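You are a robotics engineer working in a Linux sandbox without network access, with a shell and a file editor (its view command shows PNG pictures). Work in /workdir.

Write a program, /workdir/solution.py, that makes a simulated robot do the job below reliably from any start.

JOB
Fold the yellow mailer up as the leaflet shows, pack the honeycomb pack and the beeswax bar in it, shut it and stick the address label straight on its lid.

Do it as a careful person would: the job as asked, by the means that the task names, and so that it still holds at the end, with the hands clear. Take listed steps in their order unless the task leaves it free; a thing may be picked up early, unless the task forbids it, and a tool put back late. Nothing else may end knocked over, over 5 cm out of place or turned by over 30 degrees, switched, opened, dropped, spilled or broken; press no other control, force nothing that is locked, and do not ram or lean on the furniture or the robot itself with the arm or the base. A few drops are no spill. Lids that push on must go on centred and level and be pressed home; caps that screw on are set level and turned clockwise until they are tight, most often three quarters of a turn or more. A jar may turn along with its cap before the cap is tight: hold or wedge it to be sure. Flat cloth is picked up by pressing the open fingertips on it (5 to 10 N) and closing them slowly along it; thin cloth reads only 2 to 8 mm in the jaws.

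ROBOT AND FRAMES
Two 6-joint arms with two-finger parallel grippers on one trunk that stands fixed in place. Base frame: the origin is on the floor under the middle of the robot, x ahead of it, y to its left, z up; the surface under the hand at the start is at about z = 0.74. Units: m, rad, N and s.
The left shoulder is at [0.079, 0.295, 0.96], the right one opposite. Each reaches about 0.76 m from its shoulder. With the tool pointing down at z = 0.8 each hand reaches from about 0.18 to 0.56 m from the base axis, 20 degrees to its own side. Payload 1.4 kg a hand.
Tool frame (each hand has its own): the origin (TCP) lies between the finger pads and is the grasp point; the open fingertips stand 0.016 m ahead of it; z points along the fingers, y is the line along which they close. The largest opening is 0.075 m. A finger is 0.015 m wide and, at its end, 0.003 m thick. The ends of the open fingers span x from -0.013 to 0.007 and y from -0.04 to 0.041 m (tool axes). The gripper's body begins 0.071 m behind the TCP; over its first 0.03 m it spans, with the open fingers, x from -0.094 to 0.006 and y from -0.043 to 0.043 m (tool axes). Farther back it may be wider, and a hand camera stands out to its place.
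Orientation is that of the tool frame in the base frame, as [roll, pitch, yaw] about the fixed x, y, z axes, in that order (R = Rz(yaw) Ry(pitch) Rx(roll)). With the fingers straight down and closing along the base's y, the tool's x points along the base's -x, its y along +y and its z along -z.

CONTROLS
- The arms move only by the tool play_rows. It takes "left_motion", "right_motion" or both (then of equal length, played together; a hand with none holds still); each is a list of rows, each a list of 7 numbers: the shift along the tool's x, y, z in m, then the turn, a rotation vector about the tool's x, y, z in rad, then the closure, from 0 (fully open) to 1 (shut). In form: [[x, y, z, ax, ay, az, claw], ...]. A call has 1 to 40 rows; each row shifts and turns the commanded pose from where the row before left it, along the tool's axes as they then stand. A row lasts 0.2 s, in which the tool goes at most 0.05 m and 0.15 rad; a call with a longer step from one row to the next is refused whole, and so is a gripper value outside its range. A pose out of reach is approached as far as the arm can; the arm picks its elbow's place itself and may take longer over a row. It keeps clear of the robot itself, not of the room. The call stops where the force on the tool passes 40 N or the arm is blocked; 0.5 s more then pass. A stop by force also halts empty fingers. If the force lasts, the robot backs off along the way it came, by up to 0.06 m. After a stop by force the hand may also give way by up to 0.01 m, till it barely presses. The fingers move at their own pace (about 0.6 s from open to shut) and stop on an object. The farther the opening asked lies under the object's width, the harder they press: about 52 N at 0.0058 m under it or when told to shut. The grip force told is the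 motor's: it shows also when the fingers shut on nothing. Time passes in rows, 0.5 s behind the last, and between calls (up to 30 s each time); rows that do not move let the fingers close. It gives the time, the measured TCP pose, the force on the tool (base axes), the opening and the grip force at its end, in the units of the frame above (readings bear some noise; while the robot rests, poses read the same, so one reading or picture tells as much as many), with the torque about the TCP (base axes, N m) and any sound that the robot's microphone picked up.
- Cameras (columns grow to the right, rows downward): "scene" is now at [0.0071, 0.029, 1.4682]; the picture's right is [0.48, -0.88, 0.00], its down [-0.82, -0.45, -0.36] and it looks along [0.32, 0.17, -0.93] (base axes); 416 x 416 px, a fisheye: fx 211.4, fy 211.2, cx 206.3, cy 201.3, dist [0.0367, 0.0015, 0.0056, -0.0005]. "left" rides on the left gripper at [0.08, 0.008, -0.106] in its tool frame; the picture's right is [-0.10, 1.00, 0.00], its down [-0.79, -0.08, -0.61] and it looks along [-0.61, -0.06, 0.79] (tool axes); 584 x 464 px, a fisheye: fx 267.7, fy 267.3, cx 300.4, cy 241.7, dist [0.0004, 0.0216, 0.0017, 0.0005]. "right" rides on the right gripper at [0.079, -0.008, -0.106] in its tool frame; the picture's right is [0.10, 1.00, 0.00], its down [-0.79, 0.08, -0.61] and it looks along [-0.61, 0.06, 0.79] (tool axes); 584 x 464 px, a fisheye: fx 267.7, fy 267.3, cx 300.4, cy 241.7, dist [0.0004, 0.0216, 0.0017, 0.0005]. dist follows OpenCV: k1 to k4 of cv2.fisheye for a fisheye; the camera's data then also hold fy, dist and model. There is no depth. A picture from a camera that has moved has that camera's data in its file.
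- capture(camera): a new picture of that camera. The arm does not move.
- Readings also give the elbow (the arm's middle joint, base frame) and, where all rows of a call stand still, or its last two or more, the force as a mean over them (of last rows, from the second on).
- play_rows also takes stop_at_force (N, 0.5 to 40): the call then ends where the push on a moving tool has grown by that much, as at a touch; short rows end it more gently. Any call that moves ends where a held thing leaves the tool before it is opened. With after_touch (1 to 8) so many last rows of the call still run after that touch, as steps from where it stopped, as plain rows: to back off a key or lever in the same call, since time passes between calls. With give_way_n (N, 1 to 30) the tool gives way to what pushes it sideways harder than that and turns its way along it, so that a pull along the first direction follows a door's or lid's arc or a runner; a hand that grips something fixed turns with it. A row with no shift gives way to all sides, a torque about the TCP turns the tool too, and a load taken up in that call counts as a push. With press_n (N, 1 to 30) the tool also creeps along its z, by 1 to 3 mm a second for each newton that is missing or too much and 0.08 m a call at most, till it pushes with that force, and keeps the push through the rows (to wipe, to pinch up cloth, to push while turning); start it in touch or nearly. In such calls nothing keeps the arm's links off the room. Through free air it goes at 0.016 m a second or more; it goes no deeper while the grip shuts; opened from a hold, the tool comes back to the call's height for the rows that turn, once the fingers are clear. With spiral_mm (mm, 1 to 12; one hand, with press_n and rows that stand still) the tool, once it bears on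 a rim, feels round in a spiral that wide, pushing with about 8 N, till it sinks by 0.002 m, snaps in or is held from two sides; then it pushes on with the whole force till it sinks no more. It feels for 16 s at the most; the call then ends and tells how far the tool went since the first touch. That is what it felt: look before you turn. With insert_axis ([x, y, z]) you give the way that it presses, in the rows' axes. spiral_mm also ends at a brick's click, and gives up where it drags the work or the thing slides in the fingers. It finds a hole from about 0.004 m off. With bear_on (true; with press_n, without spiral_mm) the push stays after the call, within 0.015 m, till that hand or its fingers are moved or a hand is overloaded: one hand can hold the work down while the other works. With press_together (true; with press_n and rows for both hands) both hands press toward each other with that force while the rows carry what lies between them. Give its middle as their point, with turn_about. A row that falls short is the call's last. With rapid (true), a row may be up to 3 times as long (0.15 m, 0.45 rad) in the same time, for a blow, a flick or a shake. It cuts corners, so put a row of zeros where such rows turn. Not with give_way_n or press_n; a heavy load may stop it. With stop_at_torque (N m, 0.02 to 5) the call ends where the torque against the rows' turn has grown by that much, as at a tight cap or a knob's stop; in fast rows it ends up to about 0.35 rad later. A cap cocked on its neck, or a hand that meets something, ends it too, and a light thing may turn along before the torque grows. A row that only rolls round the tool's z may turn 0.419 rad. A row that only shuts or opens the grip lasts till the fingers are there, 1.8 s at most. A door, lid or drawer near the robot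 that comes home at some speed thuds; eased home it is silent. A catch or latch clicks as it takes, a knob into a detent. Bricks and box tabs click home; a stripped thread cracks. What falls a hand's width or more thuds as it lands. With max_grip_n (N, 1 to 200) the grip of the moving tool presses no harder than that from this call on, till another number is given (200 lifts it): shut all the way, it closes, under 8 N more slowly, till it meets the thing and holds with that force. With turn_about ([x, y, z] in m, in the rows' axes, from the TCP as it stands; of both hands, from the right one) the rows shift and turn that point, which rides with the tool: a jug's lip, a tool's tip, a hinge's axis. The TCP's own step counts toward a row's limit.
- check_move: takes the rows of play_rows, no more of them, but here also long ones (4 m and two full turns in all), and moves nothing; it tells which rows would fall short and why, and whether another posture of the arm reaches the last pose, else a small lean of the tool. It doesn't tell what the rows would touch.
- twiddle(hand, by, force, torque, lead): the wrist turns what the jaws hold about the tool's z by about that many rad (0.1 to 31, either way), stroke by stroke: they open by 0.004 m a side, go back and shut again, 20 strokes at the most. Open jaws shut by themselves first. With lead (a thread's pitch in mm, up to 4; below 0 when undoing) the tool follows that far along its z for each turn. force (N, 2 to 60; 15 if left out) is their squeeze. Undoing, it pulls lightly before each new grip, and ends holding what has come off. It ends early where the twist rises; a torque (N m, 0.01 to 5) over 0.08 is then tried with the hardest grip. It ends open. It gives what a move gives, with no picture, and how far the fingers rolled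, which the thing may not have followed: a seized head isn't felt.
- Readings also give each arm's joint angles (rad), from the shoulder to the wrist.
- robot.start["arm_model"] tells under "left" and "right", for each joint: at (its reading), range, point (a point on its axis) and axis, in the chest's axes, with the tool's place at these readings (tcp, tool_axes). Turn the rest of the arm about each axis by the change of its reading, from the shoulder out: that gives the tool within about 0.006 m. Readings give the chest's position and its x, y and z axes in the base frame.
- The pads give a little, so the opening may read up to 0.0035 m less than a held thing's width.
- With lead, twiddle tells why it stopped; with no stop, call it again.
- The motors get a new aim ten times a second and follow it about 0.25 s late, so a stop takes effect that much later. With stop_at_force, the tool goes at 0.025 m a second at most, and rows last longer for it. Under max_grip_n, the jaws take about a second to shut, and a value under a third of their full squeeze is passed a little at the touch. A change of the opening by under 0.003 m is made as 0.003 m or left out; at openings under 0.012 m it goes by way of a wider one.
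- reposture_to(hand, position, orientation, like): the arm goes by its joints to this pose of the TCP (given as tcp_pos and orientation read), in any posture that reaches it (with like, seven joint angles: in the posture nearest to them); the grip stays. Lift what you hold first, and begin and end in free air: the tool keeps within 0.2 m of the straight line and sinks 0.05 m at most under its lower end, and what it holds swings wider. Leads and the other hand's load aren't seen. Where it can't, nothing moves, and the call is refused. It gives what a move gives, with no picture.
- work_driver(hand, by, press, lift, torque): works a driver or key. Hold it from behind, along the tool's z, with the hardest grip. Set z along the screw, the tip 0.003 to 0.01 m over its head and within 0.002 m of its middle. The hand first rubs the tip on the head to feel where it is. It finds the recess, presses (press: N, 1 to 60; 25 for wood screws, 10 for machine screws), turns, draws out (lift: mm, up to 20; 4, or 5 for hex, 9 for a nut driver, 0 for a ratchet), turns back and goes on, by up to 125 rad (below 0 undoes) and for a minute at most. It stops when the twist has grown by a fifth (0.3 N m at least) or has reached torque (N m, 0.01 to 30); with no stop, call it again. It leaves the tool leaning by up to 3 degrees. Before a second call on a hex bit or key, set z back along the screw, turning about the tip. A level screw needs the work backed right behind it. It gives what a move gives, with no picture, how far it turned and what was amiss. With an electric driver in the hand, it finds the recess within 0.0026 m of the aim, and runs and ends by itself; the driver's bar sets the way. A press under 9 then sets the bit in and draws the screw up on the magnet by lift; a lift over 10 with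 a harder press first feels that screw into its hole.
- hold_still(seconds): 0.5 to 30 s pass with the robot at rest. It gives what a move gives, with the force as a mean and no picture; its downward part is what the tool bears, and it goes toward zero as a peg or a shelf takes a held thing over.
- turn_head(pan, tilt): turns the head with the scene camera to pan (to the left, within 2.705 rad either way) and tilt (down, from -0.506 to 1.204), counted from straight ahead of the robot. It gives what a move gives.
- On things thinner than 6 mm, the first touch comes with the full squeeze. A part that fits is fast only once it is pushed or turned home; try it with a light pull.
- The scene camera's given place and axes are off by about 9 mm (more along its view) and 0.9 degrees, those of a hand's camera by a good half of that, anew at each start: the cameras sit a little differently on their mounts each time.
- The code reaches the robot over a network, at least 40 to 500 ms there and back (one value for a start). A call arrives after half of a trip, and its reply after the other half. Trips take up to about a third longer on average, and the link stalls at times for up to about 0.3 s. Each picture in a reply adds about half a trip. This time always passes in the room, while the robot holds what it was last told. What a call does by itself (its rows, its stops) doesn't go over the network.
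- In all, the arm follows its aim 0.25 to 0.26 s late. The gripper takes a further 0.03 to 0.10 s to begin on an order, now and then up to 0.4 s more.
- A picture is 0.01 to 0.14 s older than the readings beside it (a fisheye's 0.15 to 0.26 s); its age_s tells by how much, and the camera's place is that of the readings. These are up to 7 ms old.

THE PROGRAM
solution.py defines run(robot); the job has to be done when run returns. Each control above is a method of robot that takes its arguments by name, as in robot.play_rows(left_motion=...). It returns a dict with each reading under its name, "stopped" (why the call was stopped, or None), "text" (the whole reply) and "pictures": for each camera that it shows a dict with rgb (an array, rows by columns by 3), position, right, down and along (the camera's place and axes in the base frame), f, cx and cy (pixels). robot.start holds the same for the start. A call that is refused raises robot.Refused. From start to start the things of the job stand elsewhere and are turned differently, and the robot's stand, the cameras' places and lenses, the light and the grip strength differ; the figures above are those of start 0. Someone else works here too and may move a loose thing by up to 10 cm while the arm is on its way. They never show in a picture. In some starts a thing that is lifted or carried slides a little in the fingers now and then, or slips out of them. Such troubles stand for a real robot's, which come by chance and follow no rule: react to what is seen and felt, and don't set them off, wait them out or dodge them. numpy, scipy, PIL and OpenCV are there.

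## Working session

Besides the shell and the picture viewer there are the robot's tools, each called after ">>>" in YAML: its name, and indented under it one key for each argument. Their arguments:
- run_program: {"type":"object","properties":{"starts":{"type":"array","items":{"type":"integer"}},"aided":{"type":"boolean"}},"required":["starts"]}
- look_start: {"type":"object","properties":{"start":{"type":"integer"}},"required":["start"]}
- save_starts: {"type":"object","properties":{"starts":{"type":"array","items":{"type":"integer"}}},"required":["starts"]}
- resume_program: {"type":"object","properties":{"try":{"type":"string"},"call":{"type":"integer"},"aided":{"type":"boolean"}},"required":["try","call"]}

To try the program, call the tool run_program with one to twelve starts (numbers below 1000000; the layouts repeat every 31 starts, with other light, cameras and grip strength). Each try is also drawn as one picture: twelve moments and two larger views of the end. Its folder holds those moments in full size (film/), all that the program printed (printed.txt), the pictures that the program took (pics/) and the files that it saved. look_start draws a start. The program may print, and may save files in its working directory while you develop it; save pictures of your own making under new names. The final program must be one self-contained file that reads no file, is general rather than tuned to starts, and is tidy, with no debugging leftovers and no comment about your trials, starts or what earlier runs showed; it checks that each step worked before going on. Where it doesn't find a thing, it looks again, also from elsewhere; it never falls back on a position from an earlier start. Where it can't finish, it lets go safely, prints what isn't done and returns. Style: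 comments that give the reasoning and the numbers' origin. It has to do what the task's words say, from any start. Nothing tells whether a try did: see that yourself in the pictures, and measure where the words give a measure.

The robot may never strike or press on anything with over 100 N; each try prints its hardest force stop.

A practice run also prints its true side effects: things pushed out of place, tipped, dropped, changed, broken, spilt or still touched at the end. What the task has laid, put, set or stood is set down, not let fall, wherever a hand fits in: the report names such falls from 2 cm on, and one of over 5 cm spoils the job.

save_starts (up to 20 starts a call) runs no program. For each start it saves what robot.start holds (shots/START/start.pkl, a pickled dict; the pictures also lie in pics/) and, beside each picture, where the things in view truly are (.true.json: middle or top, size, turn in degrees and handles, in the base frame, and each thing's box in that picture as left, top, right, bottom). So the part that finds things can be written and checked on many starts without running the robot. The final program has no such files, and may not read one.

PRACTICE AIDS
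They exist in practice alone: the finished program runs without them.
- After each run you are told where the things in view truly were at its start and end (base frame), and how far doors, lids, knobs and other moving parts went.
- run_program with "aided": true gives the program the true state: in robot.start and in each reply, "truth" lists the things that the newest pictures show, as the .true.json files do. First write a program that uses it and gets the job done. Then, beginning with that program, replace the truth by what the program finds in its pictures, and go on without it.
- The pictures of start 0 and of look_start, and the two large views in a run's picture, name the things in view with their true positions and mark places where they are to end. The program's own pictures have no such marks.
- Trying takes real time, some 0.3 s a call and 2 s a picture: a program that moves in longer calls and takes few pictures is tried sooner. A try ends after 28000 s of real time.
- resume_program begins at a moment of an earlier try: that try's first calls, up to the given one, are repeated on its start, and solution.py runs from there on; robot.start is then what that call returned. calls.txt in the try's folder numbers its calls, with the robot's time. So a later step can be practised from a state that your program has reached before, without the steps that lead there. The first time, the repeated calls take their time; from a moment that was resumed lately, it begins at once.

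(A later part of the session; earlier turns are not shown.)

```bash
cd /workdir/dev; wc -l p_*.py x_dev.py mk.py; cat mk.py; cat /tmp/ed.py
```

```text
   112 p_box.py
   337 p_core.py
   897 p_job.py
   898 p_ops.py
    96 p_plan.py
    13 p_run.py
   242 p_see.py
   325 p_work.py
   145 x_dev.py
    12 mk.py
  3077 total
"""mk.py FROM TO [RUN:START:FROM:TO ...] : dev solution; fresh starts run stages FROM..TO, resumed tries run their own"""
import sys,re,glob,base64,pickle,os
os.chdir('/workdir/dev')
src=''.join(open(f).read() for f in('p_core.py','p_box.py','p_see.py','p_plan.py','p_work.py','p_job.py','x_dev.py'))
names=re.search(r"NAMES='(.*?)'",src)[1].split()
span=lambda a,b:names[names.index(a):names.index(b)+1]
S={}
for arg in sys.argv[3:]:
    r,s,a,b=arg.split(':');d=f'/workdir/runs/{int(r):03d}_start{s}';raw=open(f'{d}/state_{a}.pkl','rb').read()
    t=float(re.search(rf'^== {a} (\S+)',open(d+'/log.txt').read(),re.M)[1]);S[t]=(span(a,b),base64.b64encode(raw).decode())
    print('resume',os.path.basename(d),'call',pickle.loads(raw)['calls'],'time',t)
open('../solution.py','w').write(src+f'\nRUN={span(*sys.argv[1:3])}\nSTATE={S!r}\n')
import sys
def sub(f,a,b):
    s=open(f).read()
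    if s.count(a)!=1: print('!!!',f,s.count(a),a[:70]); return
    open(f,'w').write(s.replace(a,b))
```

```bash
cd /workdir/dev; cat p_core.py
```

```text
import contextlib
import itertools
import re
from functools import partial

import cv2
import numpy as np
from scipy.spatial import ConvexHull, cKDTree
from scipy.spatial.transform import Rotation
from scipy.stats import qmc

HANDS = ("left", "right")
TABLE = 0.74
X, Y, UP = np.eye(3)


class Upset(Exception):
    """A step has gone wrong in a way that a fresh look and another try may mend."""


class Unfinished(Exception):
    """The job cannot go on."""


def unit(v):
    v = np.asarray(v, float)
    return v / np.linalg.norm(v)


def rot(v):
    """Rotation matrix of a rotation vector (Rodrigues)."""
    return cv2.Rodrigues(np.asarray(v, float))[0]


def rotvec(R):
    return Rotation.from_matrix(R).as_rotvec()


def rx(deg):
    return rot([np.radians(deg), 0, 0])


def ry(deg):
    return rot([0, np.radians(deg), 0])


def rz(deg):
    return rot([0, 0, np.radians(deg)])


def cross(a, b):
    return np.array([a[1] * b[2] - a[2] * b[1], a[2] * b[0] - a[0] * b[2], a[0] * b[1] - a[1] * b[0]])


DOWN = np.diag([-1.0, 1.0, -1.0])
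TIP = np.array([0.0, 0.0, 0.016])
JOINTS = [0, 1, 3, 4, 5, 6]
STIFFNESS = np.array([250, 300, 250, 12, 12, 9.0])


def skin(corners, spacing):
    """Points all over the convex hull of some corners, about spacing apart."""
    corners, points = np.array(corners, float), []
    for a, b, c in corners[ConvexHull(corners).simplices]:
        n = int(max(np.linalg.norm(b - a), np.linalg.norm(c - a), np.linalg.norm(c - b)) / spacing) + 1
        points += [a + (b - a) * i / n + (c - a) * j / n for i in range(n + 1) for j in range(n + 1 - i)]
    points = np.array(points)
    return points[np.unique(np.round(points / spacing), axis=0, return_index=True)[1]]


def block(xs, ys, zs):
    return np.array([[x, y, z] for x in xs for y in ys for z in zs], float)


def tube(a, b, radius, rings):
    u = unit(cross(b - a, [0.3, 0.5, 0.8]))
    v = cross(unit(b - a), u)
    turn = np.arange(10)[:, None] * np.pi / 5
    return (np.linspace(a, b, rings)[:, None] + radius * (np.cos(turn) * u + np.sin(turn) * v)).reshape(-1, 3)


# The hand's shape in tool axes. A finger is a triangular blade: straight on the camera's side, sloping by 45 degrees on
# the other, 3 mm thick at its end. Behind it come the gripper's body, its motor and the camera on a stalk.
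BLADE = np.r_[skin(np.r_[block((6, -6), (0, 3), (16,)), block((6,), (0, 22), (-55,)), block((-60,), (0, 24), (-35, -55))], 6),
              skin(np.r_[block((6,), (0, 22), (-55, -71)), block((-60,), (0, 24), (-35,)), block((-100,), (0, 28), (-45, -71))], 10)] / 1000
PALM = np.r_[skin(block((-94, 6), (-43, 43), (-101, -71)), 12), tube(np.array([-44, 0, -101]), np.array([-44, 0, -200]), 33, 7),
             tube(np.array([-10, 0, -100]), np.array([80, 0, -122]), 12, 8), skin(block((68, 98), (-22, 22), (-136, -104)), 10)] / 1000


class Arm:
    """One arm's kinematics, as read and as it truly stands."""

    load = np.zeros((0, 3))

    def __init__(self, name, start):
        m = start["arm_model"][name]
        self.name = name
        chest = np.array(start["chest position"])
        self.at = np.array(m["at"])[JOINTS]
        self.range = np.array(m["range"])[JOINTS]
        self.point = np.array(m["point"])[JOINTS] + chest
        self.axis = np.array([unit(m["axis"][j]) for j in JOINTS])
        self.tcp = np.array(m["tcp"]) + chest
        self.tool = Rotation.from_matrix(np.array(m["tool_axes"]).T).as_matrix()
        # errors: 6 joint offsets, foot turn and shift, camera mount turn and shift
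        self.err = np.zeros(18)
        self.aim = None
        self.miss = 0.0  # dev
        self.read(start)
        self.sync()
        self.q_home = self.q

    def read(self, reply):
        n = self.name
        self.q = np.array(reply[n + "_joint angles"])[JOINTS]
        self.p = np.array(reply[n + "_tcp_pos"])
        self.R = Rotation.from_euler("xyz", reply[n + "_orientation"]).as_matrix()
        self.force = np.array(reply.get(n + "_mean force", reply[n + "_wrist_force"]))
        self.width = reply[n + "_grip_width"]

    def sync(self):
        self.cmd = (self.p, self.R)
        self.aim = Aim(*self.pose(), self.aim.claw if self.aim else 0.0)
        self.q_goal = self.q

    def chain(self, q):
        R, t = np.eye(3), np.zeros(3)
        axes, points = [], []
        for j in range(6):
            a, p = R @ self.axis[j], R @ self.point[j] + t
            axes.append(a)
            points.append(p)
            Q = rot(a * (q[j] - self.at[j]))
            R, t = Q @ R, Q @ (t - p) + p
        return R @ self.tcp + t, R @ self.tool, np.array(axes), np.array(points)

    def true_chain(self, q, err=None):
        err = self.err if err is None else err
        p, R, axes, points = self.chain(q + err[:6])
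        F, foot = rot(err[6:9]), self.point[0]
        return F @ (p - foot) + foot + err[9:12], F @ R, axes @ F.T, (points - foot) @ F.T + foot + err[9:12]

    def exact_q(self):
        """Joint angles refined by the pose reading, which has more digits."""
        p, R, axes, points = self.chain(self.q)
        J = np.vstack([np.cross(axes, p - points).T, axes.T * 0.1])
        e = np.r_[self.p - p, rotvec(self.R @ R.T) * 0.1]
        return self.q + np.linalg.solve(J.T @ J + 1e-4 * np.eye(6), J.T @ e)

    def pose(self):
        """True place of the shut fingertips and the tool's axes."""
        p, R = self.true_chain(self.exact_q())[:2]
        return p + R @ TIP, R

    def solve(self, tip, R, q):
        """Joint angles for a true pose, and how far they miss it."""
        p = tip - R @ TIP
        for _ in range(40):
            pq, Rq, axes, points = self.true_chain(q)
            e = np.r_[p - pq, rotvec(R @ Rq.T) * 0.2]
            miss = np.linalg.norm(e)
            if miss < 2e-5:
                break
            J = np.vstack([np.cross(axes, pq - points).T, axes.T * 0.2])
            step = np.linalg.solve(J.T @ J + 1e-5 * np.eye(6), J.T @ e)
            step *= min(1.0, 0.4 / np.abs(step).max())
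            new = np.clip(q + step, self.range[:, 0] + 0.01, self.range[:, 1] - 0.01)
            if np.abs(new - q).max() < 1e-5:
                break
            q = new
        return q, miss

    def posture(self, aim):
        """The joint angles for an aim; None unless there is room to spare at the joints and the elbow is not yet straight."""
        # the fourth joint lies about 0.25 m behind the fingertips, which rules most poses out at once
        if np.linalg.norm(aim.tip() + aim.R @ [-0.044, 0, -0.256] - self.point[1]) > 0.55:
            return None
        q, miss = self.solve(aim.tip(), aim.R, self.q_home)
        points = self.chain(q)[3]
        spare = np.minimum(q - self.range[:, 0], self.range[:, 1] - q).min()
        return q if miss < 1e-3 and spare > 0.08 and np.linalg.norm(points[3] - points[1]) < 0.497 else None

    def aim_at(self, q, claw):
        p, R = self.true_chain(q)[:2]
        return Aim(p + R @ TIP, R, claw)

    def shape(self, q, claw):
        """Points on the hand, the wrist and the forearm."""
        p, R, axes, at = self.true_chain(q)
        finger = BLADE + [0, 0.0375 * (1 - claw), 0]
        return np.r_[np.r_[finger, finger * [1, -1, 1], PALM, self.load] @ R.T + p, tube(at[3] - 0.038 * axes[3], at[3] + 0.038 * axes[3], 0.033, 5),
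                     tube(at[4] - 0.07 * axes[4], at[4] + 0.02 * axes[4], 0.03, 6), tube(at[3], at[2] + 0.04 * UP, 0.03, 14)]

    def sweep(self, aims):
        return np.vstack([self.shape(self.solve(aim.tip(), aim.R, self.q_home)[0], aim.claw) for aim in aims])

    def row(self, aim):
        """The row that takes the commanded pose to an aim."""
        self.q_goal, miss = self.solve(aim.tip(), aim.R, self.q_goal)
        self.miss = max(self.miss, miss)  # dev
        axes, points = self.true_chain(self.q_goal)[2:]
        p, R = self.chain(self.q_goal + (np.cross(axes, aim.p - points) @ aim.push + axes @ aim.twist) / STIFFNESS)[:2]
        p0, R0 = self.cmd
        shift, turn = R0.T @ (p - p0), rotvec(R0.T @ R)
        # a row that would be too long is cut to the limit; the next one makes up for it
        part = 1 / max(1, np.linalg.norm(shift) / 0.0495, np.linalg.norm(turn) / 0.149)
        self.cmd, self.aim = (p0 + R0 @ shift * part, R0 @ rot(turn * part)), aim
        return [float(v) for v in np.r_[shift * part, turn * part, aim.claw]]

    def where(self):
        """True place of the tool point that the last aim was about."""
        tip, R = self.pose()
        return tip + R @ (self.aim.at - TIP)


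class Aim:
    """Where a point of the tool (at) is to be, the tool's axes, the closure and the force it is to exert."""

    twist = np.zeros(3)

    def __init__(self, p, R, claw, at=TIP, push=(0, 0, 0), twist=(0, 0, 0)):
        self.p, self.R, self.claw = np.asarray(p, float), R, float(claw)
        self.at, self.push, self.twist = np.asarray(at, float), np.asarray(push, float), np.asarray(twist, float)

    def tip(self):
        return self.p + self.R @ (TIP - self.at)

    def but(self, shift=0.0, **changes):
        values = dict(p=self.p + shift, R=self.R, claw=self.claw, at=self.at, push=self.push, twist=self.twist)
        return Aim(**{**values, **changes})

    def turned(self, point, Q):
        return self.but(p=point + Q @ (self.p - point), R=Q @ self.R)

    def toward(self, other, t):
        p = self.p + self.R @ (other.at - self.at)
        R = self.R @ rot(rotvec(self.R.T @ other.R) * t)
        return Aim(p + (other.p - p) * t, R, other.claw, other.at, self.push + (other.push - self.push) * t,
                   self.twist + (other.twist - self.twist) * t)


class Rig:
    def __init__(self, robot):
        self.robot = robot
        self.reply, self.clicks, self.blocked = robot.start, 0, set()
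        self.arms = {h: Arm(h, robot.start) for h in HANDS}

    def note(self, reply):
        self.reply = reply
        self.clicks += (reply.get("heard") or "").count("click")
        for arm in self.arms.values():
            arm.read(reply)
        return reply

    def anchor(self, hand):
        """Rows are relative; an absolute order to stay put tells what the commanded pose is."""
        arm = self.arms[hand]
        p, R = arm.p, arm.R
        try:
            self.note(self.robot.reposture_to(hand=hand, position=p.tolist(), like=list(self.reply[hand + "_joint angles"]),
                                              orientation=Rotation.from_matrix(R).as_euler("xyz").tolist()))
        except self.robot.Refused:
            pass
        arm.sync()
        arm.cmd = (p, R)

    def move(self, paths, step=0.035, turn=0.12, rest=0, tries=3, **options):
        """paths: {hand: [Aim, ...]}, equally long, with straight lines between."""
        steps = {hand: [] for hand in paths}
        for goals in zip(*paths.values()):
            starts = [(steps[hand] or [self.arms[hand].aim])[-1] for hand in paths]
            n = max(max(1, np.linalg.norm(b.tip() - a.tip()) / step, np.linalg.norm(rotvec(a.R.T @ b.R)) / turn, np.linalg.norm(b.push - a.push) / 3)
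                    for a, b in zip(starts, goals))
            for hand, a, b in zip(paths, starts, goals):
                steps[hand] += [a.toward(b, t) for t in np.linspace(0, 1, int(np.ceil(n - 1e-6)) + 1)[1:]]
        steps = {hand: aims + aims[-1:] * rest for hand, aims in steps.items()}
        count = len(steps[hand])
        for first in range(0, count, 40):
            rows = {hand + "_motion": [self.arms[hand].row(aim) for aim in aims[first:first + 40]] for hand, aims in steps.items()}
            self.misses(paths)  # dev
            reply = self.note(self.robot.play_rows(**rows, **options))
            if reply["stopped"] or "out of reach" in reply["text"]:
                print("stopped:", reply["stopped"], [l for l in reply["text"].split("\n") if "out of reach" in l])  # dev
                # a stop voids the commands of both arms, so a hand that was holding has to bear on again
                resting = {hand: [arm.aim] for hand, arm in self.arms.items() if hand not in paths}
                for hand in HANDS:
                    self.anchor(hand)
                if resting and tries:
                    self.move(resting, tries=0)
                short = re.search(r"out of reach.*?row (\d+)", reply["text"])
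                row = re.search(r"row (\d+) \((\w+) hand", reply["stopped"] or "")
                lost = row and "left the tool" in reply["stopped"]
                if lost and len(self.arms[row[2]].load):
                    self.arms[row[2]].load = Arm.load
                    raise Upset("a thing has slipped out of the fingers")
                # Card that springs off a finger also counts as a thing lost, and a row that falls short ends the call.
                # The move then goes on; only a blocked moving hand is a reason to give it up.
                if reply["stopped"] and (not row or row[2] in paths and not lost):
                    self.blocked.update(paths)
                    raise Upset("a hand has met something in its way")
                done = first + (int(row[1]) - 1 if row else int(short[1]) if short else count)
                if done < count and not tries:
                    raise Upset("a hand does not get there")
                if done < count:
                    self.move({hand: aims[done:] for hand, aims in steps.items()}, step, turn, 0, tries - 1, **options)
                return

    def go(self, hand, *path, **options):
        self.move({hand: path}, **options)

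    def wait(self, seconds):
        self.note(self.robot.hold_still(seconds=seconds))


def tool(jaws, camera, lean=0.0, pitch=0.0):
    """Tool axes: fingers down, closing along jaws, the camera on the given side; the tips are then swung
    away from the camera by pitch and toward jaws by lean (degrees)."""
    x = cross(UP, jaws)
    x = unit(x) * np.sign(x @ camera)
    R = np.c_[x, cross(-UP, x), -UP]
    return rot(cross(-UP, unit(jaws)) * np.radians(lean)) @ rot(cross(UP, x) * np.radians(pitch)) @ R


def fingertip(R, toward, opening):
    """The tool point at the gripping face's end, on the finger that lies toward this direction. It is the corner
    on the camera's side, which is lowest when the tips swing away from the camera."""
    return TIP + [0.006, np.sign(R[:, 1] @ toward) * opening / 2000, 0]


def corner(R):
    """The lowest corner of the shut fingertips."""
    return TIP + [0.006, -0.003 * np.sign(R[2, 1]), 0]


def claw(opening):
    """The closure for an opening in mm."""
    return 1 - opening / 75
```

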